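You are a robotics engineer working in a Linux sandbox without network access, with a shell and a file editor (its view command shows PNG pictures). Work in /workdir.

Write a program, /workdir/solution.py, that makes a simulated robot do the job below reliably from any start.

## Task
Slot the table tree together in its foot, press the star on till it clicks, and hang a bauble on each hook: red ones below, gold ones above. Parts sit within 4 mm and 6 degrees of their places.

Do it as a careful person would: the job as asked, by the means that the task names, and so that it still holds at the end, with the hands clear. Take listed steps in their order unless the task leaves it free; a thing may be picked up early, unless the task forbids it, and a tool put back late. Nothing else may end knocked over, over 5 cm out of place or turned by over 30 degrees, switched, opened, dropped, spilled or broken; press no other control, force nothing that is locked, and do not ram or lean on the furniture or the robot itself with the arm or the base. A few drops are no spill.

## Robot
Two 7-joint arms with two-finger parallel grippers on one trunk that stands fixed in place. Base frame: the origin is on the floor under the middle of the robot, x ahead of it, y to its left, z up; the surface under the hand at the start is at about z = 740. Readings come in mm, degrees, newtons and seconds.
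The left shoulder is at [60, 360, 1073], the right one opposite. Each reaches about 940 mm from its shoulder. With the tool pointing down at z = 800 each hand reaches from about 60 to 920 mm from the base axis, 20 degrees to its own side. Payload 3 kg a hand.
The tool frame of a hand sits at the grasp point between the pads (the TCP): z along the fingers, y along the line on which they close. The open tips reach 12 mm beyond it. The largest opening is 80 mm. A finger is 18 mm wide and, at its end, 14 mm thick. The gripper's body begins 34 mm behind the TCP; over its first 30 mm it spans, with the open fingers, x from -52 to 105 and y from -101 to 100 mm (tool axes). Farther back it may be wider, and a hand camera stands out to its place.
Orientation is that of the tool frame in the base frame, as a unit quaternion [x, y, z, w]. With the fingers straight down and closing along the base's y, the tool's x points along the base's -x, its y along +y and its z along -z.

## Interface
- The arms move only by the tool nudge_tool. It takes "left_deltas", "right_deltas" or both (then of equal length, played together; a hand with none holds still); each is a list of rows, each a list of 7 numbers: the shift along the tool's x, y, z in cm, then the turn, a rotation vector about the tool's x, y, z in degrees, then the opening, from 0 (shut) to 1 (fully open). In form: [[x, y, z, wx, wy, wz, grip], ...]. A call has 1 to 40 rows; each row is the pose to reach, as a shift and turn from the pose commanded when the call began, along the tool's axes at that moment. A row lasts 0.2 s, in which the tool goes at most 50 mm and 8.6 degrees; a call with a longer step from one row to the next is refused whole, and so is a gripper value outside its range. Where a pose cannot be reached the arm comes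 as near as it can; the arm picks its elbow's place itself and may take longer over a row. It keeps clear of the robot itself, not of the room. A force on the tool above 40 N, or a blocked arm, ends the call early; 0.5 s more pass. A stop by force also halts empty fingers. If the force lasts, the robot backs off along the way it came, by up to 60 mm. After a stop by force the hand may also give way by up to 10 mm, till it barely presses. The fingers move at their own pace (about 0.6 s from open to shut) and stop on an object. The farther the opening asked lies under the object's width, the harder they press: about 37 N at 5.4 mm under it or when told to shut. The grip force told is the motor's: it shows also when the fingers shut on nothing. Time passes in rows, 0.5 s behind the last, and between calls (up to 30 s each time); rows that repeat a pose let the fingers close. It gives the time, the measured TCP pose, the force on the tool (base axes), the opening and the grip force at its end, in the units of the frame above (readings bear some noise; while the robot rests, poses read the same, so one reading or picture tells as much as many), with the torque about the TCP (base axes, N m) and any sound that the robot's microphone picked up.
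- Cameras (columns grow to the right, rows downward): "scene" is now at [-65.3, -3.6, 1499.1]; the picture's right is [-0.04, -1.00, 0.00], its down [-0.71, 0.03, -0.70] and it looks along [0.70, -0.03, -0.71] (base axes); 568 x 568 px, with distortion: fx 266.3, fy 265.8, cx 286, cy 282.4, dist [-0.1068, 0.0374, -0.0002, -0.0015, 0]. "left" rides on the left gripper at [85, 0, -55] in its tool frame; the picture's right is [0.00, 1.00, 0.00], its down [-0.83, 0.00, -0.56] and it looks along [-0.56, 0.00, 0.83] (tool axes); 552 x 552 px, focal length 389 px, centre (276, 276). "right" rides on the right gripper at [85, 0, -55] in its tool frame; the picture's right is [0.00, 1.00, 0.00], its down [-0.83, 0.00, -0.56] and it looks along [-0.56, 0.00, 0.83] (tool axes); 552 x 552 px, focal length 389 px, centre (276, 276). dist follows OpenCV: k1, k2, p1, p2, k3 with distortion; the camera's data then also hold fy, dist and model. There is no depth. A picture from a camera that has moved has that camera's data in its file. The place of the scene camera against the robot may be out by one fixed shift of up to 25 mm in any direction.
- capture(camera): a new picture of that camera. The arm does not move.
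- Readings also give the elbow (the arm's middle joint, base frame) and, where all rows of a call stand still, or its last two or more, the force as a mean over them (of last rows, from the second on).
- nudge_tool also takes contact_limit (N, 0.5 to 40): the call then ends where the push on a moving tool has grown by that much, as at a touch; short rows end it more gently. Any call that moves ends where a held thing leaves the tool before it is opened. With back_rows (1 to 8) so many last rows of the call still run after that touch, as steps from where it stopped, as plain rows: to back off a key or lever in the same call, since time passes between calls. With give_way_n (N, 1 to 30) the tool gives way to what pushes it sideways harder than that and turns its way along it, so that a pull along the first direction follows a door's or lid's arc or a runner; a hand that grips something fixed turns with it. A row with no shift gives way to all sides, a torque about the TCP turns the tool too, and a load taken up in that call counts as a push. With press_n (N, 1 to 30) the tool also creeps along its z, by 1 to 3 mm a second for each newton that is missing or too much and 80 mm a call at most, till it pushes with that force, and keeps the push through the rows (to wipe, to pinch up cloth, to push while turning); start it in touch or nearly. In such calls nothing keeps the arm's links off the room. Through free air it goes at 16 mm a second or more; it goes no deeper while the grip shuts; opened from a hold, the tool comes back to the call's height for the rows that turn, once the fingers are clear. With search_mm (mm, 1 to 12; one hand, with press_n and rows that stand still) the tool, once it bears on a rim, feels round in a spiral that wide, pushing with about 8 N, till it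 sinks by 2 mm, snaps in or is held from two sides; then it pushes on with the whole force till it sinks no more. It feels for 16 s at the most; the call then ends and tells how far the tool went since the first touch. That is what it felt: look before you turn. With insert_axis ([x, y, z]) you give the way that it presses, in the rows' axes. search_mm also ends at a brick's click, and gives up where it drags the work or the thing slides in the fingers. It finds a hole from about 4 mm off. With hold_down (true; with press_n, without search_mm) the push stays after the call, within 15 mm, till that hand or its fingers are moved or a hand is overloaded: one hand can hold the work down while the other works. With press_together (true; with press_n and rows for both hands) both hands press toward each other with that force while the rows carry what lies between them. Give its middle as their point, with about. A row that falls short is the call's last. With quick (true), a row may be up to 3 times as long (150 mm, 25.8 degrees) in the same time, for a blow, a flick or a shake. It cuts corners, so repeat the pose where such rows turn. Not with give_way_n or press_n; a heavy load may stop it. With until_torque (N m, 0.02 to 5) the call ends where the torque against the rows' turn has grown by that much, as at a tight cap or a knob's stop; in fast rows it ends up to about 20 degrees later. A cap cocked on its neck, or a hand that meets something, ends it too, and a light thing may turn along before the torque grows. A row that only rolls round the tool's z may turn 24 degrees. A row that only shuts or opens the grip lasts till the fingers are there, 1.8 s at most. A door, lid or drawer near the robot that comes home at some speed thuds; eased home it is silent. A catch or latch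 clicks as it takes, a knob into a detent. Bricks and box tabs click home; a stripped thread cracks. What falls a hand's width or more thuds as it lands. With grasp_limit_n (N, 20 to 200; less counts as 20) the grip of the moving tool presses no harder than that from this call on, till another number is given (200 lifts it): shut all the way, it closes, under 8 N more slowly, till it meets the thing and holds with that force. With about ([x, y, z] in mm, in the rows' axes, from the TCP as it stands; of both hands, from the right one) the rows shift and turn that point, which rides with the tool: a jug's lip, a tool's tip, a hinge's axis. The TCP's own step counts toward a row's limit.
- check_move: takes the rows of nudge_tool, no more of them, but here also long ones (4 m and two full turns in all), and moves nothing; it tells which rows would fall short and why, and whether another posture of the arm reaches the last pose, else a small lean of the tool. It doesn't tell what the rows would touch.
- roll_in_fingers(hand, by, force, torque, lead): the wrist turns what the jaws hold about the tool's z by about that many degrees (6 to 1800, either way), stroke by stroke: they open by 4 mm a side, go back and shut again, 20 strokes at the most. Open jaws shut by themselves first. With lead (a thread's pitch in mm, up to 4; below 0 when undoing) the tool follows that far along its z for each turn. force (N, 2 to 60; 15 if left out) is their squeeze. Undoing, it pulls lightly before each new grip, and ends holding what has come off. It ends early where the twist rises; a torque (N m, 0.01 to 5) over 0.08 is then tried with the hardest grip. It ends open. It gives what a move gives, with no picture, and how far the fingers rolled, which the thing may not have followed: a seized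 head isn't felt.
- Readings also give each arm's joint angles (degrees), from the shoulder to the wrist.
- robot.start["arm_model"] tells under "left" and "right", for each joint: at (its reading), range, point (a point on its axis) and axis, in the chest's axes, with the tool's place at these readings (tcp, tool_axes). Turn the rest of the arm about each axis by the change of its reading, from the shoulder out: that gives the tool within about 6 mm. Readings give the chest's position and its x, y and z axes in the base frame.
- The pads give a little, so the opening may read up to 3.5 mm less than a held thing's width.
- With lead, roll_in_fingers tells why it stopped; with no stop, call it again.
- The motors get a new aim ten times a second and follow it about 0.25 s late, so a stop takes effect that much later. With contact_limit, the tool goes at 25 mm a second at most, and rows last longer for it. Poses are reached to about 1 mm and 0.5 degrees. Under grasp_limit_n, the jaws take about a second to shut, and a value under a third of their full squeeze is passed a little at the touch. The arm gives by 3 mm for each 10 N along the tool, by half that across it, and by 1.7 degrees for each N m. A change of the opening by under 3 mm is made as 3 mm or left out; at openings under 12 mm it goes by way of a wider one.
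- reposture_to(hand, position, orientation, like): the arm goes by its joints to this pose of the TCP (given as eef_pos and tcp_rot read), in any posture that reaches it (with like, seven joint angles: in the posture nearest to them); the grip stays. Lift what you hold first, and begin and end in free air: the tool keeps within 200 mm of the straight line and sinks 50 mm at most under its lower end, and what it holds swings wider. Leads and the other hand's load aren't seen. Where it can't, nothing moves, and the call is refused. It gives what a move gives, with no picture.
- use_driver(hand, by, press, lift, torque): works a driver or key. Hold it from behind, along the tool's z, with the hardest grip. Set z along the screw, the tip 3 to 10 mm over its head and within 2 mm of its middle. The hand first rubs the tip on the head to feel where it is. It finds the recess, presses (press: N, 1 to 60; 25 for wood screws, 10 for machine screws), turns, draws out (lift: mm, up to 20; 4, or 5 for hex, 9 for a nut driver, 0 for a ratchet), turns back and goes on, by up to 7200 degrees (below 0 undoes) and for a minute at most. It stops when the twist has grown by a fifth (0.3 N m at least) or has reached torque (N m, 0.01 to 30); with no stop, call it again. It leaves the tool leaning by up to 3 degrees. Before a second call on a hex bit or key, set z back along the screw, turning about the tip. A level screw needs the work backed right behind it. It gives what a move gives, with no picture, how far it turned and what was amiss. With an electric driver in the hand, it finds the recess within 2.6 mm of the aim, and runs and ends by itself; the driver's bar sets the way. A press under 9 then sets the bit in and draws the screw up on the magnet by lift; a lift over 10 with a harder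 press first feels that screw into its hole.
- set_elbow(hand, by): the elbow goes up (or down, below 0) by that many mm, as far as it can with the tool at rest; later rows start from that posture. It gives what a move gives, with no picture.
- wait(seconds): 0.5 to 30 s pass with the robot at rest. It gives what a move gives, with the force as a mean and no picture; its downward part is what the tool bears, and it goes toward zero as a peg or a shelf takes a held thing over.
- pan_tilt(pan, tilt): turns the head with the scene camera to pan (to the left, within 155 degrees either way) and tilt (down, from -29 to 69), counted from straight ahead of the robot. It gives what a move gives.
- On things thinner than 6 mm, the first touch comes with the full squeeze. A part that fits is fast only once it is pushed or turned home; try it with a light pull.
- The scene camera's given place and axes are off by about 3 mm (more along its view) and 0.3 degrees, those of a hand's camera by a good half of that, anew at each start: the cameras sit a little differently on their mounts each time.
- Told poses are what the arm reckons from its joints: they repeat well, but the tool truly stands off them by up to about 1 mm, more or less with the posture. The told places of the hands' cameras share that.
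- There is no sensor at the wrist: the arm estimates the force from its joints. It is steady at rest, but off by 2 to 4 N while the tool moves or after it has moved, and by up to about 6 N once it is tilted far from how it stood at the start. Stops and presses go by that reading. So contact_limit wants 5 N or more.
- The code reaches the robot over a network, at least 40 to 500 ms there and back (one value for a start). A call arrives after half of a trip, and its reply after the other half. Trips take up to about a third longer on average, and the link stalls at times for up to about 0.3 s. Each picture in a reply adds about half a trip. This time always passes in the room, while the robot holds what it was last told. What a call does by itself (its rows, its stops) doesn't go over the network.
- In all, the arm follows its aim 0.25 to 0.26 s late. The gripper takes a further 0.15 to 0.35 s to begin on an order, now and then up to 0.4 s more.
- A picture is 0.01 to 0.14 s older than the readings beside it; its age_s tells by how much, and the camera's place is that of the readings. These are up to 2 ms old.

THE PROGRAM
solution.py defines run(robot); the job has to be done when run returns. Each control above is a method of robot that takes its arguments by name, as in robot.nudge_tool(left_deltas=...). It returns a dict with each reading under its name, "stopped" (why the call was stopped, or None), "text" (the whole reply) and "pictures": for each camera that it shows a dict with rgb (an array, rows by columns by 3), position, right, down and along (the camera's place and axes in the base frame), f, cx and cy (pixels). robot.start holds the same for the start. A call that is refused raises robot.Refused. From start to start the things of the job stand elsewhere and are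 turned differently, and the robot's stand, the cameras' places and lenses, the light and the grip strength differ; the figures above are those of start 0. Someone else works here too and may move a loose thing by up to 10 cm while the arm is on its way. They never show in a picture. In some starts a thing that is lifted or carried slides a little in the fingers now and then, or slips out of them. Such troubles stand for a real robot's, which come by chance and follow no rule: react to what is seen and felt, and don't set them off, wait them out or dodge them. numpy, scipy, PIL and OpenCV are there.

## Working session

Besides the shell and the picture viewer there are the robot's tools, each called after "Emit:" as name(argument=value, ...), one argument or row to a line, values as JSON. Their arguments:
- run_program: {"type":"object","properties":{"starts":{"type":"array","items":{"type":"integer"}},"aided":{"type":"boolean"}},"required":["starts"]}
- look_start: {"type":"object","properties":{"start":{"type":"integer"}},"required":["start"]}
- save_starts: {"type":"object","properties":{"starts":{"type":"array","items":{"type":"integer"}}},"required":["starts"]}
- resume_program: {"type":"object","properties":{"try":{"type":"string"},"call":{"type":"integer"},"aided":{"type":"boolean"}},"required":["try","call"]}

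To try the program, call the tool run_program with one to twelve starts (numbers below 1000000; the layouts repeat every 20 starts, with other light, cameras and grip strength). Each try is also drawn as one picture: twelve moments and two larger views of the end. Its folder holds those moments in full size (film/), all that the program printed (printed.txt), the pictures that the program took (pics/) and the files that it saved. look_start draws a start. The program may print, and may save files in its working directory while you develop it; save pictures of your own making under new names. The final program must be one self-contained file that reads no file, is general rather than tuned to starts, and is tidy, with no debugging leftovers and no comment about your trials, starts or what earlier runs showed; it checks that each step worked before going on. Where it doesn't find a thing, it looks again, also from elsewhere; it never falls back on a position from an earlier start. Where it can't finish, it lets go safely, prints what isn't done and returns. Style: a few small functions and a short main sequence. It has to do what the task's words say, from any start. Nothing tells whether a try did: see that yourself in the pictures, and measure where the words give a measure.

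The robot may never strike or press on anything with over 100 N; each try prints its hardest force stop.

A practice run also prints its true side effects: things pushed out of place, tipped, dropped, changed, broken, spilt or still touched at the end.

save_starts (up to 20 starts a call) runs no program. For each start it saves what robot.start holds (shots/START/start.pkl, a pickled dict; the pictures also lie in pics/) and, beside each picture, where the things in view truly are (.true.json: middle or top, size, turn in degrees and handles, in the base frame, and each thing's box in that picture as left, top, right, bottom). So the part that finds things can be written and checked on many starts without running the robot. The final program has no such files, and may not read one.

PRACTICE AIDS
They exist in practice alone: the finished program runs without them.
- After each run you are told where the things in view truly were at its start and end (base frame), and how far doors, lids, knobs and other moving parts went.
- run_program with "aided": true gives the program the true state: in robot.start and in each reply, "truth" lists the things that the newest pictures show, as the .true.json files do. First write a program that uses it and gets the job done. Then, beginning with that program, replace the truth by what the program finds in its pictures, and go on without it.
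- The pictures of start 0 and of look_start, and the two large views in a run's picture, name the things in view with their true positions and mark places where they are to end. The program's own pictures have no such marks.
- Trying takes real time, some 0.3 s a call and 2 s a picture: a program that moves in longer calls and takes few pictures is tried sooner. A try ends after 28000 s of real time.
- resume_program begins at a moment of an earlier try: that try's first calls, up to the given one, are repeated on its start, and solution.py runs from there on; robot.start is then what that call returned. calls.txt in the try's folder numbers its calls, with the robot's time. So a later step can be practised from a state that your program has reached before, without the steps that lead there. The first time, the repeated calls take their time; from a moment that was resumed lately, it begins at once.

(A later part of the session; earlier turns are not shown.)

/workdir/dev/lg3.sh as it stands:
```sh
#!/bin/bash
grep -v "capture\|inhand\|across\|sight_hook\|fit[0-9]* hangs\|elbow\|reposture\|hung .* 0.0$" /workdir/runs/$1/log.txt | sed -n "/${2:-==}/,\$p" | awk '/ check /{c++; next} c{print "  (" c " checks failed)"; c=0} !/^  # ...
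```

```bash
cd /workdir && cat src/f*.py src/g*.py src/h*.py
```

```text
# ---------------------------------------------------------------- pressing the star on

STAR_GRASP = tool(36 * Z, 0, 20)
STAR_MIDDLE, STAR_WIDTH = 34 * Z, 45.6


def star_plans(job, relief, star):
    """Ways to stand a lying star on the open table, or else to lay it there with its tip toward the robot."""
    spots = [upright(place_of(job.foot) + far * heading(way) + (TABLE_Z + 1 - FOOT_Z) * Z, 180)
             for way in (135, 148) for far in (145, 165)]
    spots = [T for T in spots if relief.below(carry(T, 1.5 * DISC)) > 0]
    standing = [T @ pose(turn=yaw * Z) for T in spots for yaw in range(0, 360, 30)]
    lying = [T @ pose(6 * Z, 90 * Z) @ pose(turn=93 * X) @ pose(-STAR_MIDDLE, face * Z)
             for T in spots for face in (0, 180)]
    for grasp in sorted(edge_grasps(relief, star, 43, STAR_WIDTH), key=lambda grasp: grasp[2, 0] > 0):
        yield grasp, STAR_WIDTH + 16, standing
    for points in (0, 2, -2, 1, -1):
        turn = pose(STAR_MIDDLE, 72 * points * Y) @ pose(-STAR_MIDDLE)
        for grasp in edge_grasps(relief, star @ turn, 43, STAR_WIDTH):
            yield turn @ grasp, STAR_WIDTH + 16, lying


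def take_star(job, top):
    """Lifts the star by its faces. If it has fallen over, it is first stood up."""
    arm, seat = job.right, job.board @ pose(STAR_SEAT)
    seats = [seat, shifted(top, 3 * Z)]
    for _ in range(6):
        star = find_star(arm, seats)
        if apart(star, seat)[0] > 10:
            job.loose = spot_baubles(two_views(arm, place_of(job.board), 320), [])
        star = star @ pose(turn=180 * round(wrap(45 - yaw_of(star)) / 180) * Z)
        relief = job.relief(star @ pose(STAR_MIDDLE))
        for T in (star, star @ pose(turn=180 * Z)):
            if arm.fits(relief, T @ STAR_GRASP, 32):
                arm.take(T, STAR_MODEL, STAR_GRASP, 32, 8)
                return arm.lift()
        seats = [stand_up(job, relief, star, STAR_MODEL, STAR_WIDTH, star_plans(job, relief, star))]
    raise Trouble('the star does not stay standing')


def sight_peg(view, tree, star):
    """Where the tree's top lies from the star's socket in this view: true across the view, rough along it."""
    across = np.cross(Z, place_of(star) - place_of(view.pose))
    half = max(tree, key=lambda half: abs(across @ tree[half][:3, 0]))
    covers = [(other, T) for other, T in tree.items() if other is not half] + [(STAR, star)]
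    seen, share, _ = fit([view], model(half), tree[half], (3, 3, 3, 0, 0, 0), 6, covers, FOOT_Z + 130)
    socket, socket_share, _ = fit([view], model(SOCKET), star, (3, 3, 3, 0, 0, 0), 5)
    require(min(share, socket_share) > 0.4, 'the star is not over the peg')
    return carry(seen, TREE_TOP * Z) - place_of(socket)


def line_up_star(job, top):
    """Sights the held star over the peg with both cameras. Gives the way from its socket to the tree's top."""
    right, left, held = job.right, job.left, job.right.held
    for hover in (30, 20, 20, 20):
        right.move(shifted(top, (hover + 4) * Z) @ inverse(held), shifted(top, hover * Z) @ inverse(held), stay=1)
        own = right.look(at_load=True)
        side = left.look_at(place_of(top) + 20 * Z, 270, yaw_of(top) - 65, 15) if hover == 30 else left.look()
        star, share, _ = fit([side], STAR_MODEL, right.pose @ held, (4, 3, 4, 0, 5, 0), 8)
        require(share > 0.3, 'the star is not in the hand')
        tilt = turn_of(inverse(right.pose @ held) @ star)[1]
        rays = [place_of(top) - place_of(view.pose) for view in (own, side)]
        a, b = (unit(np.cross(Z, ray)) for ray in rays)
        c = unit(np.cross(rays[1], b))
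        own_way, side_way = sight_peg(own, job.tree, right.pose @ held), sight_peg(side, job.tree, star)
        way = np.linalg.solve([a, b, c], [a @ own_way, b @ side_way, c @ side_way])
        if hover == 20 and np.hypot(*way[:2]) < 1.2 and abs(tilt) < 2:
            return way
        star = right.pose @ held @ pose(turn=tilt * (abs(tilt) > 1.5) * Y)
        held = right.held = inverse(right.pose) @ shifted(star, place_of(top) - way - place_of(star))
    raise Trouble('the star does not line up with the peg')


def press_star(job):
    """Sets the star on the peg and presses it till it clicks."""
    arm = job.right
    arm.put_back()
    job.tree = find_tree(arm, job.tree)
    top = upright(carry(job.tree[TWO], TREE_TOP * Z), arm.facing(job.foot) - 40)
    take_star(job, top)
    arm.travel(shifted(top, 34 * Z) @ inverse(arm.held), then=[top @ inverse(arm.held)])
    arm.heard = ''
    for _ in range(4):
        way = line_up_star(job, top)
        seat = shifted(arm.pose, way)
        arm.push(shifted(seat, 16 * Z), shifted(seat, -2 * Z), step=1.5, contact_limit=6)
        require(arm.held is not None, 'the star has left the hand')
        if arm.pose[2, 3] - seat[2, 3] < 7:
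            break
    else:
        raise Trouble('the star does not find the peg')
    down = (-arm.pose[2, :3]).tolist()
    for force in (15, 23, 30, 35):
        if 'snap' not in arm.heard:
            arm.push(arm.pose, stay=8, press_n=force, insert_axis=down)
    arm.push(arm.pose, stay=8, press_n=2, insert_axis=down)
    require('snap' in arm.heard, 'the star does not click')
    job.star = inverse(job.tree[TWO]) @ top
    arm.let_go(32)
    job.left.park()


# ---------------------------------------------------------------- hanging the baubles

RING_GRASP = tool(BALL_DROP * Z, 0, 40) @ pose(-6 * Z)
BALL_LEANS = range(-40, 21, 10)
SIDES = {'far': (FOUR, 180), 'left': (TWO, 0), 'near': (FOUR, 0)}
HOOKS = list(itertools.product(SIDES, NOTCH))


def side_pose(tree, side):
    """The frame of the half that bears this side's hooks, with x toward them."""
    half, turn = SIDES[side]
    return tree[half] @ pose(turn=turn * Z)


def on_hook(side, colour, out=0, up=0):
    """The pose of a bauble that hangs in its notch, or so far out from there and above."""
    return side @ pose(NOTCH[colour] + (out, 0, up + 0.4 - RING_HOLE - BALL_DROP), 180 * Z)


def loose_baubles(job, colour):
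    """The baubles on the board or near it, and if none of them has this colour, those where one turns up."""
    def spot(view):
        return next((T for kind, T in spot_baubles([view], job.hanging()) if kind == colour), None)

    baubles = spot_baubles(two_views(job.right, place_of(job.board), 320), job.hanging())
    if colour not in dict(baubles):
        baubles.append((colour, seek(job.right, spot, [], colour + ' bauble')[0]))
    return baubles


def turn_tree(job, angle):
    """Turns the tree in its foot by the star, as far toward this angle as the wrist allows."""
    arm, star = job.right, job.tree[TWO] @ job.star
    star = upright(place_of(star), yaw_of(star))
    for stroke, lean in itertools.product((angle, angle / 2, angle / 4), (0, 15, 30)):
        grasps = [tool(38 * Z, flip, lean) for flip in (0, 180)]
        grasp = min(grasps, key=lambda grasp: abs(wrap(arm.roll(star @ grasp) + stroke / 2)))
        arc = [star @ pose(turn=a * Z) @ grasp for a in np.linspace(0, stroke, 2 + int(abs(stroke) / 5))]
        if arm.can_reach(*arc):
            arm.take(star, STAR_MODEL, grasp, 32, 8, then=arc)
            start = arm.pose
            try:
                arm.move(*arc[1:])
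            finally:
                job.tree = job.after_turn(bearing(arm.pose[:3, 1]) - bearing(start[:3, 1])).tree
                arm.let_go(32)
            job.tree = find_tree(arm, job.tree)
            return
    raise Trouble('the star is out of reach')


def bring_round(job, side):
    """Turns the tree till the hand gets at this side's hooks, past wall and loose baubles. Tells how many times."""
    def room(T):
        hands = [on_hook(T, colour, out) @ RING_GRASP for colour in NOTCH for out in (0, 20, 40)]
        return min(min(relief.room(H, 32), job.right.wall_gap(H), job.right.slack(H) - 10) for H in hands)

    ahead, relief = job.right.facing(job.tree[FOUR]) + 180, Relief(job.low_things())
    for turns in range(4):
        now = side_pose(job.tree, side)
        if abs(wrap(yaw_of(now) - ahead)) < 45 and room(now) > 3:
            return turns
        liked = job.foot_yaw if side == 'near' else ahead
        ways = [ahead + turn for turn in range(-40, 41, 5)]
        way = min(ways, key=lambda way: (-min(room(upright(place_of(now), way)), 12), abs(wrap(way - liked))))
        turn_tree(job, wrap(way - yaw_of(now) - 60) + 60)
    raise Trouble('the tree does not come round')


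def ring_toward_hand(job, bauble):
    """The bauble's pose with the side of its ring toward the hand that the hand gets at, if there is one."""
    T = bauble @ pose(turn=180 * round(wrap(30 - yaw_of(bauble)) / 180) * Z)
    sides = [T, T @ pose(turn=180 * Z)] if tilt_of(T) > 15 else [T]
    return next((T for T in sides if job.right.fits(job.relief(bauble), T @ RING_GRASP, 34)), None)


def ball_grip(centre, yaw, lean):
    return tool(centre, yaw, lean) @ pose(-6 * Z)


def ball_grasps(bauble, board):
    """Grasps round a bauble's ball, each with its lean, and an opening that lets the fingers past the ring."""
    for yaw, lean, aside in itertools.product(yaw_of(board) + np.arange(0, 360, 15), BALL_LEANS, (0, 4, -4)):
        grasp = inverse(bauble) @ ball_grip(place_of(bauble) + aside * heading(yaw), yaw, lean)
        x, y, z = carry(inverse(grasp) @ RING_PLACE, RING.bulk).T
        jut = np.max(np.abs(y) * (np.abs(x) < 13) * (z < 14))
        yield grasp, lean, np.clip(2 * jut + 18, 2 * BALL_RADIUS + 16, 80)


def stand_bauble(job, colour, bauble):
    """Sets a bauble in a free seat, as nearly upright as the hand can, or first turns the branches out of its way."""
    def ways_in(angle):
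        later = job.after_turn(angle).relief(bauble)
        return sum(job.right.fits(later, bauble @ grasp, opening) for grasp, _, opening in grasps)

    def bother(grasp, lean, opening, end):
        tilt, off_centre = tilt_of(ball_grip(0 * Z, 0, end) @ inverse(grasp)), np.linalg.norm(carry(grasp, 6 * Z))
        return tilt + np.hypot(lean, end) / 5 + 10 * (opening + off_centre)

    def plan(grasp, _, opening, end):
        turns = (ball_grip(0 * Z, way, end) @ inverse(grasp) for way in range(0, 360, 30))
        return grasp, opening, (shifted(T, seat - place_of(T)) for T in turns for seat in seats)

    grasps, relief = list(ball_grasps(bauble, job.board)), job.relief(bauble)
    if not ways_in(0) and (angle := max((0, 15, -15, 30, -30, 45, -45, 60, -60), key=ways_in)):
        return turn_tree(job, angle)
    seats = carry(job.board, np.vstack(list(SEATS.values())) + (SEAT_HEIGHT + 2) * Z)
    seats = [seat for seat in seats if relief.below(seat + DISC / 2) > 0]
    moves = sorted(((*way_in, end) for way_in in grasps for end in BALL_LEANS), key=lambda move: bother(*move))
    stand_up(job, relief, bauble, bauble_model(colour), 2 * BALL_RADIUS, itertools.starmap(plan, moves))


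def take_bauble(job, side, colour):
    """Brings this side of the tree round, and lifts the bauble of this colour that the hand gets at best."""
    def bother(bauble):
        free, standing = ring_toward_hand(job, bauble) is not None, tilt_of(bauble) < 15
        return not free, standing != free, place_of(bauble) @ heading(30)

    arm = job.right
    for _ in range(8):
        job.loose = loose_baubles(job, colour)
        chosen = min((T for kind, T in job.loose if kind == colour), key=bother)
        if ring_toward_hand(job, chosen) is not None:
            bring_round(job, side)
        height = LOW_Z if apart(chosen, job.board)[0] < 100 else None
        seen = [T for kind, T in spot_baubles(two_views(arm, carry(chosen, 8 * Z), 180, height), job.hanging())
                if kind == colour and apart(T, chosen)[0] < 25]
        require(seen, 'the bauble is no longer where it was seen')
        bauble = ring_toward_hand(job, seen[0])
        if bauble is None:
            stand_bauble(job, colour, seen[0])
        elif not bring_round(job, side):
            arm.take(bauble, bauble_model(colour), RING_GRASP, 34, 20, height)
            job.loose = [(kind, T) for kind, T in job.loose if T is not chosen]
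            return arm.lift()
    raise Trouble('the bauble does not stay standing')


def sight_hook(job, side, colour):
    """Looks how the held bauble lies in the fingers, and whether the tree still stands where it did."""
    arm, view = job.right, job.right.look(at_load=True)
    require(arm.held is not None, 'the bauble has left the hand')
    seen, share, _ = fit([view], bauble_model(colour), arm.pose @ arm.held, (1, 1, 3, 3, 3, 0), 5)
    require(share > 0.25, 'the bauble does not show in the hand')
    arm.held = inverse(arm.pose) @ seen
    view.hide_thing(arm.load, seen)
    along, across = (FOUR, TWO) if SIDES[side][0] is FOUR else (TWO, FOUR)
    half, share, _ = fit([view], model(across), job.tree[across], (2, 2, 2, 0, 0, 0), 5,
                         [(along, job.tree[along])], FOOT_Z + 18)
    return share > 0.3 and apart(half, job.tree[across])[0] < 3.5


def thread_bauble(job, side, colour):
    """Passes the held bauble's ring over the tip of its hook, lowers it into the notch and lets it go."""
    def grip(out, up):
        return on_hook(side_pose(job.tree, side), colour, out, up) @ inverse(arm.held)

    arm = job.right
    out, _, up = NOTCH['gold'] + (55, 0, 15) - NOTCH[colour]
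    arm.travel(grip(out, up), LOW_Z, then=[grip(18, 6.5), grip(0, 6.5), grip(0, 0), grip(70, 30)])
    require(sight_hook(job, side, colour), 'the tree has moved')
    arm.move(grip(18, 6.5), step=10)
    try:
        arm.move(grip(0, 6.5), step=4, stay=1)
        arm.move(grip(0, 0.5), step=2, stay=1)
    finally:
        arm.let_go(32, away=70 * side_pose(job.tree, side)[:3, 0] + 30 * Z)


def hangs(view, tree, side, colour):
    """Whether this view shows a ball of this colour under its hook on this side."""
    place = on_hook(side_pose(tree, side), colour)
    seen, share, _ = fit([view], model(BALLS[colour]), place, (2, 3, 2, 0, 0, 0), 5, tree.items())
    return share > 0.22 and apart(seen, place)[0] < 8


def hang_bauble(job, side, colour):
    """Hangs a bauble of this colour on its hook on this side of the tree, unless one hangs there."""
    arm = job.right
    arm.put_back()
    job.tree = find_tree(arm, job.tree)
    if not hangs(arm.look(), job.tree, side, colour):
        take_bauble(job, side, colour)
        thread_bauble(job, side, colour)
        require(hangs(arm.look(), job.tree, side, colour), 'the bauble does not hang on its hook')
    job.hung.append((side, colour))


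def check_baubles(job):
    """Looks from the other side which hooks bear their baubles."""
    clear_hands(job)
    yaw = yaw_of(side_pose(job.tree, 'left')) + 180
    views = [job.left.look_at(carry(job.tree[FOUR], 80 * Z), 320, yaw + aside, 30) for aside in (-15, 15)]
    job.left.park()
    job.hung = [hook for hook in HOOKS if any(hangs(view, job.tree, *hook) for view in views)]


# ---------------------------------------------------------------- the job

TRIES = 4


class Job:
    """The two arms and what is known of the things on the table."""

    def __init__(self, robot):
        self.robot, self.left, self.right = robot, Arm(robot, 'left', self.relief), Arm(robot, 'right', self.relief)
        self.foot = self.foot_yaw = self.rack = self.rack_home = self.board = self.star = None
        self.near, self.tree, self.lifted, self.loose, self.hung = {}, {}, [], [], []
        self.upset = False

    def standing(self):
        """Poses of the halves in the foot, or before that of the one that waits in the rack."""
        return self.tree or ({} if self.rack is None else {TWO: self.rack @ IN_RACK[TWO]})

    def bare(self):
        return [hook for hook in HOOKS if hook not in self.hung]

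    def hanging(self):
        return [(colour, on_hook(side_pose(self.tree, side), colour)) for side, colour in self.hung]

    def low_things(self, but=None):
        """Sets of points round the foot, the rack, the board and the loose baubles but the one at this pose."""
        blocks = [(self.tree.get(FOUR, self.foot), FOOT_BLOCK), (self.rack, RACK_BLOCK),
                  (self.board, BOARD_BLOCK), (self.board, BOARD_PEG)]
        things = [carry(upright(place_of(T), yaw_of(T)), block) for T, block in blocks if T is not None]
        return things + [points for colour, T in self.loose if but is None or apart(T, but)[0] > 20
                         for points in bulk_of(bauble_model(colour), T)]

    def relief(self, but=None):
        things = self.low_things(but)
        for half, T in self.standing().items():
            things += rim_of(half, T)
        for colour, T in self.hanging():
            things += bulk_of(bauble_model(colour), T)
        return Relief(things if self.star is None else things + bulk_of(STAR_MODEL, self.tree[TWO] @ self.star))

    def after_turn(self, angle):
        """The job as it stands once the tree has turned by this angle."""
        later = copy.copy(self)
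        later.tree = {half: turned(T, angle, place_of(self.tree[FOUR])) for half, T in self.tree.items()}
        return later

    def set_foot(self, foot):
        """Takes the slot for the four-hook half that lies most nearly along the wall, with x toward the robot."""
        self.foot_yaw = 225 + wrap(yaw_of(foot) - 225, 90)
        self.foot = upright(place_of(foot), self.foot_yaw)


def survey(job):
    """Sees roughly where things are, and calibrates both hand cameras on the foot."""
    clear_hands(job)
    scene = View(job.robot.capture(camera='scene')['pictures']['scene'])
    foot, _ = spot_foot(scene)
    greens = sorted(blobs(scene, 'green', RACK_Z + 105), key=lambda blob: -blob[1])
    reds = [p for p, area in blobs(scene, 'red', BALL_Z) if area < 1500 and p @ WALL < WALL_LIMIT[1][0]]
    job.near = {'foot': [] if foot is None else [place_of(foot)], 'rack': [p - 105 * Z for p, _ in greens[:1]],
                'board': [np.median(reds, axis=0)] if reds else []}
    job.near['foot'] = [place_of(find_foot(job.right, job.near['foot']))]
    job.board, job.loose = find_board(job.right, job.near['board'])
    job.right.park()
    job.set_foot(find_foot(job.left, job.near['foot']))


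def draw_back(job):
    """Takes both hands out of the work after a step has gone wrong."""
    reply = job.robot.wait(seconds=1)
    busy = [arm for arm in (job.left, job.right) if not arm.parked()]
    for arm in sorted(busy, key=lambda arm: arm.held is not None):
        arm.read(reply)
        if arm.held is None:
            arm.jaws(max(arm.opening, 34))
            arm.push(arm.pose @ pose(-30 * Z), step=15)
        arm.park()
    for arm in busy:
        arm.untwist()
        arm.park()


def succeeds(job, step, *details):
    """Carries out a step, afresh each time that it goes wrong. Tells whether it worked."""
    for _ in range(TRIES):
        try:
            if job.upset:
                draw_back(job)
            step(job, *details)
            job.upset = False
            return True
        except (Trouble, job.robot.Refused) as trouble:
            job.upset = True
            print(f'{step.__name__}: {trouble}')
    return False


def decorate(job):
    """Hangs a bauble on each hook and looks the tree over, in a second round for any hook that is still bare."""
    for _ in range(2):
        if job.bare():
            for hook in job.bare():
                succeeds(job, hang_bauble, *hook)
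            succeeds(job, check_baubles)


def clear_hands(job):
    for arm in (job.left, job.right):
        arm.put_back()
        arm.park()


def run(robot):
    job = Job(robot)
    steps = [('find the foot', survey), ('stand the four-hook half in the foot', slot_half, FOUR),
             ('slot the two-hook half in', slot_half, TWO), ('press the star on', press_star)]
    while steps and succeeds(job, *steps[0][1:]):
        steps.pop(0)
    if not steps:
        decorate(job)
    succeeds(job, clear_hands)
    left = [step[0] for step in steps] + [f'hang a {colour} bauble on the {side} side' for side, colour in job.bare()]
    print(f'Not done: {", ".join(left)}.' if left else 'The tree is done.')
```

```bash
cd /workdir && ls runs | tail -8; cat dev/log.py | head -90; cat dev/main.py; cat dev/sab.py dev/plan3.py
```

```text
055_start23
056_start24
057_start21
057_start22
057_start26
057_start27
057_start28
057_start29
np.set_printoptions(precision=1, suppress=True, linewidth=200)
def show(T):
    return f'{place_of(T)} yaw {yaw_of(T):.1f} tilt {turn_of(inverse(upright((0,0,0),yaw_of(T)))@T)[:2]}'
class Spy:
    def __init__(s, robot):
        s.r, s.start, s.Refused, s.n, s.truth, s.verbose = robot, robot.start, robot.Refused, 0, {}, True
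        s.note(robot.start)
    def note(s, r):
        s.t = r.get('time_s', getattr(s, '__dict__').get('t', 0))
        for t in r.get('truth') or []: s.truth[t['name']] = t
    def __getattr__(s, name):
        f = getattr(s.r, name)
        def call(**kw):
            r = f(**kw); s.n += 1; s.note(r)
            if name == 'nudge_tool':
                d = 'left' if 'left_deltas' in kw else 'right'
                w = r[d + '_gripper_width']; o = s.__dict__.setdefault('grip', {})
                if kw[d + '_deltas'][-1][6] == 0 and d not in o: o[d] = (r['time_s'], r[d + '_eef_pos']); print(f'  #{s.n} GRIP {d} w={w} t={r["time_s"]} p={r[d + "_eef_pos"]}')
                if kw[d + '_deltas'][-1][6] > 0: o.pop(d, 0)
            if name == 'nudge_tool':
                d = 'left' if 'left_deltas' in kw else 'right'
                o = {k: v for k, v in kw.items() if 'deltas' not in k}
                extra = [l for l in r['text'].split('\n') if not l.startswith(('left', 'right', 'time_s', 'chest', 'head', 'stops so far'))]
                if s.verbose or o or r['stopped'] or 'heard' in r['text']:
                    print(f"  #{s.n} t={r['time_s']} {d[0]} {len(kw[d+'_deltas'])} {o or ''} p={r[d+'_eef_pos']} F={r[d+'_force']} w={r[d+'_gripper_width']} q={[round(q) for q in r[d+'_joint angles']]} {' | '.join(extra)[:330]}")
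            elif name == 'check_move' and 'every row is in reach' not in r['text']:
                print(f'  #{s.n} check', r['text'][:200].replace('\n', ' '))
            elif name == 'reposture_to': print(f'  #{s.n} reposture', kw['hand'], r['time_s'], r[kw['hand'] + '_joint angles'], r['stopped'])
            elif name == 'set_elbow': print(f'  #{s.n} elbow', kw['hand'], r['time_s'], [round(q) for q in r[kw['hand'] + '_joint angles']], r['stopped'])
            elif name == 'capture' and s.verbose: print(f'  #{s.n} capture', kw)
            return r
        return call
_init = View.__init__
def _keep(self, picture, mount=None):
    _init(self, picture, mount); self.rgb = np.asarray(picture['rgb'])
View.__init__ = _keep
def overlay(views, shapes, T, covers, floor, name):
    out = []
    for v in views:
        pts, nrm, edge = trace(v, shapes, T, 0.5, covers, floor)
        allp = np.concatenate([v.project(carry(T @ l, list(sh.edges(carry(inverse(T @ l), place_of(v.pose))))[0])).reshape(-1, 2) for sh, l in shapes] + [v.project(place_of(T))[None]])
        lo, hi = np.maximum(allp.min(0) - 25, 0).astype(int), np.minimum(allp.max(0) + 25, 551).astype(int)
        if min(hi - lo) < 5: continue
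        k = min(6, 480 / max(hi - lo)); im = v.rgb.copy(); im[v.blind > 0] //= 2
        im = cv2.resize(np.ascontiguousarray(im[lo[1]:hi[1], lo[0]:hi[0], ::-1]), None, fx=k, fy=k, interpolation=cv2.INTER_CUBIC)
        px = v.project(carry(T, pts))
        for p, m in zip(px, np.sum(px * nrm, 1) - edge):
            cv2.circle(im, tuple(int(c) for c in ((p - lo + 0.5) * k - 0.5).round()), 1, (255, 255, 0) if abs(m) < 1.2 else (255, 0, 255), -1)
        pad = np.zeros((484, im.shape[1] + 4, 3), np.uint8); pad[:im.shape[0], :im.shape[1]] = im[:484]; out.append(pad)
    if out: cv2.imwrite(name + '.jpg', np.hstack(out), [1, 88])
_fit, _count, _quiet, _shares = fit, [0], [0], []
def fit(views, shapes, guess, spread, reach, covers=(), floor=TABLE_Z, **kw):
    T, share, mount = _fit(views, shapes, guess, spread, reach, covers, floor, **kw)
    if _quiet[0]: return T, share, mount
    _count[0] += 1
    import sys
    print(f'  fit{_count[0]} {sys._getframe(1).f_code.co_name} {shapes[0][0].colour} n={len(views)} share={share:.2f} {show(T)}' + (f' mount {place_of(mount)} {turn_of(mount).round(2).tolist()}' if kw else ''))
    if share < 0.6: overlay(views, shapes, T, covers, floor, f'fit{_count[0]}')
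    return T, share, mount
def lit(T): return f'pose({place_of(T).round(2).tolist()}, {turn_of(T).round(3).tolist()})'
def _hush(f, tell):
    def g(*a, **k):
        _quiet[0] += 1
        try: r = f(*a, **k)
        finally: _quiet[0] -= 1
        print('  ' + f.__name__, tell(r)); return r
    return g
fit_halves = _hush(fit_halves, lambda r: f'{r[1]:.2f} ' + ' '.join(('four ' if h is FOUR else 'two ') + show(T) for h, T in r[0].items()))
spot_baubles = _hush(spot_baubles, lambda r: ' '.join(f'{c[0]}{place_of(T).round()}y{yaw_of(T):.0f}t{tilt_of(T):.0f}' for c, T in r))
_note = note_slip
def note_slip(arm, half, view):
    before, _quiet[0] = arm.held, _quiet[0] + 1
    try: _note(arm, half, view)
    finally: _quiet[0] -= 1
    fit([view], model(half), arm.pose @ arm.held, (3, 3, 3, 0, 0, 0), 4)
    D = arm.held @ inverse(before); print('  slip', arm.side, place_of(D), turn_of(D))
spot_anyhow = _hush(spot_anyhow, lambda r: f'{r[1]:.2f} {show(r[0])}')
_run, _succeeds = run, succeeds
import builtins, time, pickle
_log = open('log.txt', 'w')
NAMES = {FOUR: 'four', TWO: 'two'}
def print(*a):
    builtins.print(*a, file=_log, flush=True)
    t = ' '.join(map(str, a))
    if t.split(':')[0] in ('survey', 'slot_half', 'press_star', 'hang_bauble', 'clear_hands', 'check_baubles', 'Not done', 'DROP') or t.startswith('The tree'): builtins.print(t[:110])
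def save(job):
    d = {k: v for k, v in job.__dict__.items() if k not in ('robot', 'left', 'right')}
    for k in ('tree', 'racked'):
        if k in d: d[k] = {NAMES[h]: T for h, T in d[k].items()}
    d['lifted'] = [NAMES[h] for h in d['lifted']]
    d['mounts'] = (job.left.mount, job.right.mount)
    pickle.dump(d, open(f'state{job.robot.n}.pkl', 'wb'))
def restore(job, path):
    d = pickle.load(open(path, 'rb'))
    job.left.mount, job.right.mount = d.pop('mounts')
    for k in ('tree', 'racked'):
        if d.get(k) is not None: d[k] = {FOUR if h in ('four', True) else TWO: T for h, T in d[k].items()}
    d['lifted'] = [FOUR if h == 'four' else TWO for h in d.get('lifted', [])]
    job.__dict__.update({k: v for k, v in d.items() if v is not None})
    for arm in (job.left, job.right): arm.opening = 80 if arm.width > 60 else 34
def succeeds(job, step, *d):
    print(f'== {step.__name__} {[NAMES.get(x, x) for x in d]} call {job.robot.n} t {job.robot.t}')
    save(job); job.robot.step = step.__name__
    return _succeeds(job, step, *d)
def run(robot):
    robot = Spy(robot); robot.verbose = True
    _run(robot)
import os, sys
_rng = np.random.default_rng(int.from_bytes(os.urandom(4), 'little'))
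SAB = dict(SAB_PLAN(_rng))   # (taker, n) -> (push number, fraction)
_push, _take, _st = Arm.push, Arm.take, {'n': {}, 'k': 0, 'plan': None}
def take(self, thing, shapes, grasp, opening, width, *a, **k):
    _take(self, thing, shapes, grasp, opening, width, *a, **k)
    who = sys._getframe(1).f_code.co_name
    if who == 'take_half': who = NAMES[shapes[0][0]]
    _st['n'][who] = _st['n'].get(who, 0) + 1
    _st['k'], _st['plan'] = 0, SAB.get((who, _st['n'][who]))
def push(self, *ways, **kw):
    if self.held is not None and self.opening == 0 and _st['plan'] and apart(self.pose, ways[-1])[0] > 10:
        _st['k'] += 1
        if _st['k'] == _st['plan'][0]:
            poses = between(self.pose, ways, kw.get('step', 40), kw.get('turn', 8))[:36]; frac = _st['plan'][1]; _st['plan'] = None
            n = int(len(poses) * frac); poses = (poses + [poses[-1]] * 4)[:n + 4]
            rows = self.rows(poses)
            for row in rows[self.side + '_deltas'][n:]: row[6] = (self.width + 9) / 80
            T = poses[min(n + 2, len(poses) - 1)] @ self.held
            self.read(self.robot.nudge_tool(**rows))
            print(f'DROP: {self.robot.step} call {self.robot.n} from {place_of(T)}')
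            self.held = None; self.opening = self.width
            _push(self, shifted(self.pose, 30 * Z), stay=2); self.jaws(0)
            return 'the held thing left the tool'
    return _push(self, *ways, **kw)
Arm.push, Arm.take = push, take
def SAB_PLAN(r):
    for n in r.choice(6, 2, replace=False): yield ('take_bauble', n + 1), (r.choice([1, 1, 2, 2, 3]), r.uniform(0.1, 1))
```

```bash
cd /workdir && grep -n "==\|hang_bauble:\|SAB\|sab" runs/057_start29/log.txt | cut -c1-170 | head -70
```

```text
1:== survey [] call 0 t 0.0
33:== slot_half ['four'] call 40 t 50.6
101:== slot_half ['two'] call 105 t 152.8
149:== press_star [] call 155 t 238.6
193:== hang_bauble ['far', 'red'] call 192 t 294.5
244:hang_bauble: the held thing left the tool
283:hang_bauble: the held thing left the tool
327:hang_bauble: the right hand fell short by 37 mm, 18 degrees
378:== hang_bauble ['far', 'gold'] call 391 t 609.7
418:== hang_bauble ['left', 'red'] call 429 t 663.5
474:hang_bauble: it found no way there; nothing moved
481:hang_bauble: it found no way there; nothing moved
488:hang_bauble: it found no way there; nothing moved
495:hang_bauble: it found no way there; nothing moved
496:== hang_bauble ['left', 'gold'] call 512 t 790.8
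503:hang_bauble: it found no way there; nothing moved
510:hang_bauble: it found no way there; nothing moved
517:hang_bauble: it found no way there; nothing moved
524:hang_bauble: it found no way there; nothing moved
525:== hang_bauble ['near', 'red'] call 540 t 826.5
532:hang_bauble: it found no way there; nothing moved
539:hang_bauble: it found no way there; nothing moved
546:hang_bauble: it found no way there; nothing moved
553:hang_bauble: it found no way there; nothing moved
554:== hang_bauble ['near', 'gold'] call 568 t 864.0
561:hang_bauble: it found no way there; nothing moved
568:hang_bauble: it found no way there; nothing moved
575:hang_bauble: it found no way there; nothing moved
582:hang_bauble: it found no way there; nothing moved
583:== check_baubles [] call 596 t 902.5
612:== hang_bauble ['left', 'red'] call 624 t 943.2
619:hang_bauble: it found no way there; nothing moved
622:hang_bauble: stopped in row 7 (right hand): the held thing left the tool; the commanded pose is now the measured one
761:hang_bauble: stopped in row 9 (right hand): the held thing left the tool; the commanded pose is now the measured one
798:hang_bauble: stopped in row 22 (right hand): the held thing left the tool; the commanded pose is now the measured one
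799:== hang_bauble ['left', 'gold'] call 833 t 1280.8
845:== hang_bauble ['near', 'red'] call 881 t 1349.7
874:hang_bauble: the red bauble is nowhere to be seen
913:hang_bauble: the red bauble is nowhere to be seen
951:hang_bauble: the red bauble is nowhere to be seen
989:hang_bauble: the red bauble is nowhere to be seen
990:== hang_bauble ['near', 'gold'] call 1037 t 1555.7
1052:== check_baubles [] call 1102 t 1647.5
1068:== clear_hands [] call 1113 t 1664.7
```

```bash
cd /workdir && sed -n '215,245p;270,330p' runs/057_start29/log.txt | grep -v capture | sed 's/F=[^]]*]//; s/  */ /g' | cut -c1-210
```

```text
 #215 t=333.5 r 4 p=[733.3, 24.8, 984.6] w=32.1 q=[14, 54, 30, 54, -24, 77, -147] 
 #216 t=335.0 r 4 p=[733.3, 24.8, 1028.7] w=32.1 q=[16, 53, 30, 48, -24, 83, -148] 
 #218 t=339.9 r 20 p=[629.4, -115.8, 1020.4] w=79.9 q=[-2, 9, 24, 121, 16, 35, -50] 
 #221 t=343.4 r 12 p=[554.6, 26.3, 1019.3] w=79.9 q=[23, 11, 18, 118, -27, 39, 59] 
 fit_halves 0.86 four [733.2 25. 746.7] yaw 43.8 tilt [-0.1 0. ] two [733.5 25. 746.7] yaw -45.6 tilt [ 0.1 -0.1]
 #224 t=346.9 r 11 p=[389.9, -126.0, 867.3] w=79.9 q=[18, -1, 18, 158, -4, 20, 33] 
 #227 t=350.3 r 11 p=[402.4, -142.9, 866.7] w=79.9 q=[18, 0, 14, 157, 5, 20, -34] 
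 spot_baubles r[ 498. -133. 766.]y37t2 r[ 413. -123. 767.]y-143t0 r[507. -48. 766.]y39t1 g[ 450. -170. 767.]y39t0 g[460. -86. 766.]y-142t2 g[544. -95. 767.]y-140t2
 #230 t=357.9 r 11 p=[386.0, -128.1, 840.7] w=33.8 q=[-48, -46, 110, 152, 152, 17, -90] 
 fit25 take red n=1 share=0.73 [ 413. -123.3 766.7] yaw 37.4 tilt [-0.1 0.3]
 #232 t=359.6 r 3 p=[409.2, -125.5, 829.8] w=33.8 q=[-52, -50, 107, 156, 144, 39, -102] 
 #233 t=362.1 r 9 {'contact_limit': 10} p=[410.2, -125.2, 794.1] w=33.8 q=[-57, -55, 115, 153, 150, 42, -103] 
 #234 GRIP right w=18.6 t=363.9 p=[410.2, -125.2, 794.2]
 #234 t=363.9 r 4 p=[410.2, -125.2, 794.2] w=18.6 q=[-57, -55, 115, 154, 150, 42, -103] 
 #235 t=365.7 r 5 p=[410.1, -125.8, 854.6] w=18.6 q=[-49, -47, 102, 157, 139, 37, -100] 
 #237 t=368.5 r 10 p=[646.0, -57.9, 888.4] w=18.6 q=[-89, -58, 111, 117, 116, 47, -88] 
 fit26 sight_hook red n=1 share=0.41 [648.7 -55.6 861.1] yaw 44.0 tilt [ 0.4 -0. ]
 fit27 sight_hook green n=1 share=0.97 [733.2 25.3 746.2] yaw -45.6 tilt [ 0.1 -0.1]
 #239 t=371.5 r 10 p=[662.6, -42.9, 819.9] w=27.5 q=[-95, -66, 117, 110, 124, 46, -90] 
DROP: hang_bauble call 239 from [665. -40.4 792.9]
 #240 t=372.8 r 3 p=[662.0, -42.2, 850.0] w=27.5 q=[-93, -64, 115, 112, 120, 46, -88] 
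 #241 GRIP right w=0.0 t=374.7 p=[662.0, -42.2, 849.9]
 #241 t=374.7 r 4 p=[662.0, -42.2, 849.9] w=0.0 q=[-93, -64, 115, 112, 120, 46, -88] 
hang_bauble: the held thing left the tool
 #243 t=378.3 r 4 p=[662.0, -42.2, 849.9] w=34.0 q=[-93, -64, 115, 112, 120, 46, -88] 
 #274 t=426.9 r 10 p=[458.7, -147.2, 840.7] w=34.3 q=[115, 46, -68, 146, 145, 22, -95] 
 fit29 take red n=1 share=0.64 [ 497.2 -132.6 766.8] yaw 37.9 tilt [0.1 0.5]
 #276 t=428.7 r 4 p=[494.2, -135.1, 830.0] w=34.3 q=[107, 48, -69, 145, 136, 42, -107] 
 #277 t=431.2 r 9 {'contact_limit': 10} p=[494.6, -135.6, 795.1] w=34.3 q=[103, 53, -63, 143, 141, 44, -108] 
 #278 GRIP right w=18.6 t=433.0 p=[494.6, -135.6, 795.1]
 #278 t=433.0 r 4 p=[494.6, -135.6, 795.1] w=18.6 q=[103, 53, -63, 143, 141, 44, -108] 
 #279 t=434.7 r 5 p=[494.2, -135.4, 855.4] w=18.6 q=[110, 45, -73, 146, 131, 39, -105] 
 #281 t=437.2 r 8 p=[646.6, -59.6, 887.7] w=27.5 q=[88, 54, -66, 117, 114, 43, -90] heard: thud
DROP: hang_bauble call 281 from [648.3 -56.2 861.3]
 #282 t=438.5 r 3 p=[646.5, -59.4, 917.6] w=27.5 q=[90, 52, -69, 118, 110, 44, -88] 
 #283 GRIP right w=0.0 t=440.3 p=[646.5, -59.4, 917.6]
 #283 t=440.3 r 4 p=[646.5, -59.4, 917.6] w=0.0 q=[90, 52, -69, 118, 110, 44, -88] 
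hang_bauble: the held thing left the tool
 #285 t=443.9 r 4 p=[646.5, -59.4, 917.6] w=34.0 q=[90, 52, -69, 118, 110, 44, -88] 
 #286 t=445.2 r 3 p=[632.3, -73.5, 940.7] w=34.0 q=[94, 47, -73, 122, 107, 43, -88] 
 #288 t=448.9 r 14 p=[371.1, -309.0, 1052.0] w=34.0 q=[137, 72, -132, 162, 50, 75, -30] 
 #290 t=452.2 r 11 p=[488.5, -20.2, 1078.6] w=34.0 q=[119, 51, -100, 114, 50, 82, -16] 
 #291 elbow right 454.0 [128, 9, -93, 118, 10, 63, 12] None
 #292 elbow right 455.0 [128, 9, -93, 118, 10, 63, 12] None
 #293 reposture right 459.1 [61.1, -0.4, -22.8, 117.6, 0.1, 62.6, 18.2] None
 #295 t=462.2 r 11 p=[370.2, -310.4, 1050.9] w=34.0 q=[35, -54, -25, 165, -28, 58, 31] 
 #297 t=466.3 r 12 p=[628.2, -116.6, 1020.3] w=79.7 q=[75, 15, -56, 119, 39, 42, -66] 
 #300 t=469.6 r 11 p=[553.3, 26.2, 1019.9] w=79.7 q=[111, 34, -76, 118, 30, 40, 21] 
 #301 elbow right 471.6 [75, 12, -36, 119, -11, 36, 49] None
 fit_halves 0.84 four [733.3 25.5 746. ] yaw 43.8 tilt [-0.1 -0. ] two [733.6 25.3 746.5] yaw -45.5 tilt [ 0.1 -0.1]
 fit30 hangs red n=1 share=0.02 [677.4 -27.1 785.2] yaw 43.8 tilt [-0.1 -0. ]
 #305 t=475.4 r 11 p=[388.5, -131.9, 959.1] w=79.7 q=[70, -20, -37, 155, -23, 40, 52] 
 #308 t=479.2 r 13 p=[434.9, -222.8, 958.3] w=79.7 q=[78, -31, -62, 154, -36, 45, -10] 
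 #309 elbow right 481.1 [35, -17, -16, 156, -4, 38, -34] None
 spot_baubles r[506. -49. 767.]y38t1 r[654. -73. 757.]y105t103 g[544. -95. 767.]y39t1 g[ 450. -170. 768.]y-142t1 g[459. -86. 767.]y40t0
 #312 t=485.6 r 10 p=[484.4, -51.8, 867.1] w=79.7 q=[43, 15, -7, 135, -1, 27, 31] 
 #315 t=489.1 r 11 p=[496.0, -68.7, 867.2] w=79.7 q=[29, 15, 5, 135, 1, 28, -31] 
 spot_baubles r[659. -71. 753.]y-76t105 r[507. -48. 767.]y-141t0 g[544. -96. 767.]y-141t0 g[460. -86. 767.]y43t1
 #318 t=493.8 r 11 p=[467.6, -62.7, 841.0] w=34.6 q=[75, 29, -31, 152, 11, -33, 22] 
 #320 t=497.2 r 12 p=[489.6, -20.4, 1080.0] w=34.6 q=[123, 33, -96, 116, 35, 72, -6] 
 #321 elbow right 498.8 [131, 5, -94, 118, 6, 63, 14] None
 #322 elbow right 499.8 [131, 5, -94, 118, 6, 63, 14] None
 #323 reposture right 503.8 [56.6, -0.3, -18.3, 117.6, 0.3, 62.7, 18.0] None
 #325 t=507.7 r 15 p=[467.8, -64.4, 841.3] w=34.6 q=[146, -48, -112, 150, 32, -28, -84] 
 #326 t=509.3 r 7 p=[469.8, -63.1, 843.7] w=34.6 q=[164, -35, -129, 152, 14, -33, -44] 
 #328 t=513.0 r 13 p=[490.1, -21.0, 1079.6] w=34.6 q=[61, 0, -22, 117, 0, 63, 19] 
 #329 elbow right 514.0 [61, 0, -22, 118, 0, 63, 18] None
 #330 elbow right 514.9 [61, 0, -22, 118, 0, 63, 18] None
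 #331 reposture right 517.0 [60.7, -0.3, -22.4, 117.5, 0.0, 62.9, 18.5] None
 #333 t=523.1 r 16 p=[468.5, -62.4, 840.6] w=34.6 q=[-64, -48, 116, 144, 9, 10, 79] 
 #334 t=525.2 r 7 p=[467.6, -62.8, 841.5] w=34.6 q=[-89, -36, 129, 152, -10, -33, 46] 
 fit31 take red n=1 share=0.74 [506.9 -48.6 766.7] yaw 38.6 tilt [0. 0.2]
 #336 t=526.4 r 4 p=[470.7, -61.2, 840.8] w=34.6 q=[-99, -31, 140, 152, -1, -32, 32] 
hang_bauble: the right hand fell short by 37 mm, 18 degrees
 #338 t=529.5 r 4 p=[470.5, -61.1, 840.7] w=34.6 q=[-99, -31, 140, 152, -1, -32, 32] 
 #339 t=530.6 r 2 p=[452.7, -68.1, 863.7] w=34.6 q=[-93, -26, 135, 157, 2, -31, 28] 
 #341 t=534.6 r 16 p=[368.8, -310.1, 1050.2] w=34.6 q=[-18, -56, 29, 166, 28, 58, -12] 
```

```bash
cd /workdir && sed -n '455,482p;583,625p' runs/057_start29/log.txt | grep -v capture | sed 's/F=[^]]*]//; s/  */ /g' | cut -c1-230
```

```text
 #472 t=736.4 r 11 p=[425.1, -175.5, 860.7] w=79.9 q=[48, 1, -22, 157, -4, 18, 33] 
 #475 t=739.8 r 11 p=[434.1, -195.8, 860.8] w=79.9 q=[47, 1, -22, 157, 7, 19, -35] 
 spot_baubles r[ 450. -170. 767.]y161t79 g[459. -86. 767.]y-141t0 g[543. -95. 767.]y-153t1
 #480 t=751.3 r 40 p=[428.7, -200.3, 879.3] w=42.1 q=[96, -54, -106, 156, -128, 17, -128] 
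 #481 t=752.8 r 4 p=[422.5, -203.2, 816.3] w=42.1 q=[100, -65, -117, 153, -141, 23, -126] 
 fit44 take red n=1 share=0.75 [ 449.5 -170.3 767.2] yaw 160.8 tilt [-78.5 -0.9]
 #483 t=754.6 r 4 p=[448.4, -174.9, 805.6] w=42.1 q=[122, -55, -128, 140, -127, 0, -144] 
 #484 t=757.1 r 9 {'contact_limit': 10} p=[447.7, -173.7, 771.0] w=42.1 q=[121, -63, -130, 137, -132, 5, -144] 
 #485 GRIP right w=24.6 t=759.0 p=[447.6, -173.7, 771.0]
 #485 t=759.0 r 4 p=[447.6, -173.7, 771.0] w=24.6 q=[121, -63, -130, 137, -132, 5, -144] 
 #486 t=760.7 r 5 p=[447.5, -173.4, 830.6] w=24.6 q=[121, -50, -126, 142, -124, -2, -142] 
 #487 check right hand would fall short: row 27, 28, 29, 30, 31 (row 27: joint 1, 5 at its end (1 is at the shoulder); short by 3.0 mm and 51.0 degrees; another posture of the arm reaches the last pose)
 #488 check right hand would fall short: row 31, 32, 33, 34, 35, 36, 37, 38 (row 31: joint 2, 7 at its end (1 is at the shoulder); short by 2.0 mm and 138.0 degrees; another posture of the arm reaches the last po
 #489 t=764.2 r 11 p=[490.8, -18.5, 1077.5] w=24.3 q=[153, -18, -118, 107, -164, -33, -51] 
 #490 elbow right 765.2 [153, -18, -118, 107, -164, -33, -51] None
 #491 elbow right 766.2 [153, -18, -118, 107, -164, -33, -51] None
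hang_bauble: it found no way there; nothing moved
 #493 check right hand would fall short: row 5, 6, 7, 8, 9, 10, 11, 12, 13, 14, 15, 16, 17, 18, 19, 20, 21, 22, 23, 24, 25, 26, 27, 28, 29, 30, 31, 32, 33, 34, 35, 36, 37 (row 5: joint 5, 6 at its end (1 is at th
 #494 t=770.3 r 12 p=[437.3, -147.7, 1066.5] w=24.3 q=[95, -23, -74, 128, -164, -33, -63] 
 #495 check right hand would fall short: row 6, 7, 8, 9, 10, 11, 12, 13, 14, 15, 16, 17, 18, 19, 20, 21, 22, 23, 24, 25, 26, 27, 28, 29, 30, 31, 32, 33, 34 (row 6: joint 5, 6 at its end (1 is at the shoulder); sh
 #496 t=772.5 r 6 p=[488.9, -19.6, 1078.9] w=24.3 q=[150, -18, -116, 108, -165, -32, -51] 
 #497 elbow right 773.5 [150, -18, -116, 108, -165, -32, -51] None
 #498 elbow right 774.5 [150, -18, -116, 108, -165, -32, -51] None
hang_bauble: it found no way there; nothing moved
 #500 check right hand would fall short: row 6, 7, 8, 9, 10, 11, 12, 13, 14, 15, 16, 17, 18, 19, 20, 21, 22, 23, 24, 25, 26, 27, 28, 29, 30, 31, 32, 33, 34, 35, 36, 37 (row 6: joint 5, 6 at its end (1 is at the s
== check_baubles [] call 596 t 902.5
 #598 check right hand would fall short: row 7, 8, 9, 10, 11, 12, 13, 14, 15, 16, 17, 18, 19, 20, 21, 22, 23, 24, 25, 26, 27, 28, 29, 30, 31, 32, 33, 34, 35, 36, 37 (row 7: joint 1, 5 at its end (1 is at the shou
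 #599 t=907.5 r 12 p=[421.6, -266.9, 1052.4] w=24.3 q=[69, -32, -69, 139, -163, -33, -82] 
 #600 check right hand would fall short: row 8, 9, 10, 11, 12, 13, 14, 15, 16, 17, 18, 19, 20, 21, 22, 23, 24, 25, 26, 27, 28, 29, 30, 31, 32, 33, 34 (row 8: joint 5, 6 at its end (1 is at the shoulder); short by
 #601 t=910.3 r 9 p=[490.1, -19.4, 1079.9] w=24.3 q=[147, -12, -117, 114, -150, -27, -63] 
 #602 elbow right 911.3 [147, -12, -117, 114, -150, -27, -63] None
 #603 elbow right 912.3 [147, -12, -117, 114, -150, -27, -63] None
check_baubles: it found no way there; nothing moved
 #605 check right hand would fall short: row 8, 9, 10, 11, 12, 13, 14, 15, 16, 17, 18, 19, 20, 21, 22, 23, 24, 25, 26, 27, 28, 29, 30, 31, 32, 33, 34, 35, 36, 37 (row 8: joint 5, 6 at its end (1 is at the shoulde
 #606 t=917.4 r 12 p=[413.7, -274.1, 1050.1] w=23.8 q=[66, -33, -68, 140, -164, -33, -82] 
 #607 check right hand would fall short: row 8, 9, 10, 11, 12, 13, 14, 15, 16, 17, 18, 19, 20, 21, 22, 23, 24, 25, 26, 27, 28, 29, 30, 31, 32, 33 (row 8: joint 5, 6 at its end (1 is at the shoulder); short by 4.0
 #608 t=920.4 r 10 p=[490.4, -20.0, 1080.1] w=23.8 q=[147, -11, -118, 114, -148, -27, -66] 
 #609 elbow right 921.4 [147, -11, -118, 114, -148, -27, -66] None
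 #610 elbow right 922.4 [147, -11, -118, 114, -148, -27, -66] None
check_baubles: it found no way there; nothing moved
 #612 check right hand would fall short: row 8, 9, 10, 11, 12, 13, 14, 15, 16, 17, 18, 19, 20, 21, 22, 23, 24, 25, 26, 27, 28, 29, 30, 31, 32, 33, 34, 35, 36, 37 (row 8: joint 5, 6 at its end (1 is at the shoulde
 #613 t=927.6 r 12 p=[414.8, -274.9, 1052.5] w=23.8 q=[66, -33, -67, 140, -164, -33, -82] 
 #614 check right hand would fall short: row 8, 9, 10, 11, 12, 13, 14, 15, 16, 17, 18, 19, 20, 21, 22, 23, 24, 25, 26, 27, 28, 29, 30, 31, 32, 33 (row 8: joint 5, 6 at its end (1 is at the shoulder); short by 4.0
 #615 t=930.6 r 10 p=[489.6, -19.9, 1080.1] w=23.8 q=[147, -10, -118, 115, -147, -26, -66] 
 #616 elbow right 931.6 [147, -10, -118, 115, -147, -26, -66] None
 #617 elbow right 932.6 [147, -10, -118, 115, -147, -26, -66] None
check_baubles: it found no way there; nothing moved
 #619 check right hand would fall short: row 8, 9, 10, 11, 12, 13, 14, 15, 16, 17, 18, 19, 20, 21, 22, 23, 24, 25, 26, 27, 28, 29, 30, 31, 32, 33, 34, 35, 36, 37 (row 8: joint 5, 6 at its end (1 is at the shoulde
 #620 t=938.0 r 12 p=[408.5, -281.0, 1051.1] w=23.8 q=[63, -34, -66, 142, -164, -33, -83] 
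 #621 check right hand would fall short: row 8, 9, 10, 11, 12, 13, 14, 15, 16, 17, 18, 19, 20, 21, 22, 23, 24, 25, 26, 27, 28, 29, 30, 31, 32, 33 (row 8: joint 5, 6 at its end (1 is at the shoulder); short by 3.0
 #622 t=941.3 r 11 p=[490.1, -19.9, 1079.6] w=23.8 q=[147, -10, -118, 115, -146, -26, -67] 
 #623 elbow right 942.3 [147, -10, -118, 115, -146, -26, -67] None
 #624 elbow right 943.2 [147, -10, -118, 115, -146, -26, -67] None
check_baubles: it found no way there; nothing moved
== hang_bauble ['left', 'red'] call 624 t 943.2
 #626 check right hand would fall short: row 8, 9, 10, 11, 12, 13, 14, 15, 16, 17, 18, 19, 20, 21, 22, 23, 24, 25, 26, 27, 28, 29, 30, 31, 32, 33, 34, 35, 36, 37 (row 8: joint 5, 6 at its end (1 is at the shoulde
 #627 t=948.5 r 12 p=[399.2, -286.7, 1049.7] w=23.8 q=[60, -35, -65, 144, -164, -32, -84] 
 #628 check right hand would fall short: row 9, 10, 11, 12, 13, 14, 15, 16, 17, 18, 19, 20, 21, 22, 23, 24, 25, 26, 27, 28, 29, 30, 31, 32, 33 (row 9: joint 5, 6 at its end (1 is at the shoulder); short by 9.0 mm
 #629 t=952.1 r 11 p=[489.9, -19.5, 1078.9] w=23.5 q=[61, 5, -41, 120, -118, -33, -92] 
 #630 elbow right 953.1 [61, 5, -41, 120, -118, -33, -92] None
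 #631 elbow right 954.0 [61, 5, -41, 120, -118, -33, -92] None
hang_bauble: it found no way there; nothing moved
 #633 check right hand would fall short: row 9, 10, 11, 12, 13, 14, 15, 16, 17, 18, 19, 20, 21, 22, 23, 24, 25, 26, 27, 28, 29, 30, 31, 32, 33, 34, 35, 36, 37 (row 9: joint 5, 6 at its end (1 is at the shoulder);
 #634 t=958.1 r 12 p=[425.4, -199.3, 1060.6] w=0.0 q=[52, -17, -51, 143, -131, -33, -106] heard: thud | stopped in row 7 (right hand): the held thing left the tool; the commanded pose is now the measured one
hang_bauble: stopped in row 7 (right hand): the held thing left the tool; the commanded pose is now the measured one
 #636 t=961.7 r 4 p=[425.9, -199.2, 1060.7] w=34.0 q=[52, -17, -51, 143, -131, -33, -106] 
 #637 t=962.8 r 2 p=[415.0, -217.2, 1081.6] w=34.0 q=[58, -26, -53, 140, -149, -33, -87] 
 #638 check right hand would fall short: row 8, 9, 10, 11, 12, 13, 14, 15, 16, 17, 18, 19, 20, 21, 22, 23, 24, 25, 26, 27, 28, 29, 30, 31, 32, 33, 34, 35, 36, 37 (row 8: joint 5, 6 at its end (1 is at the shoulde
```

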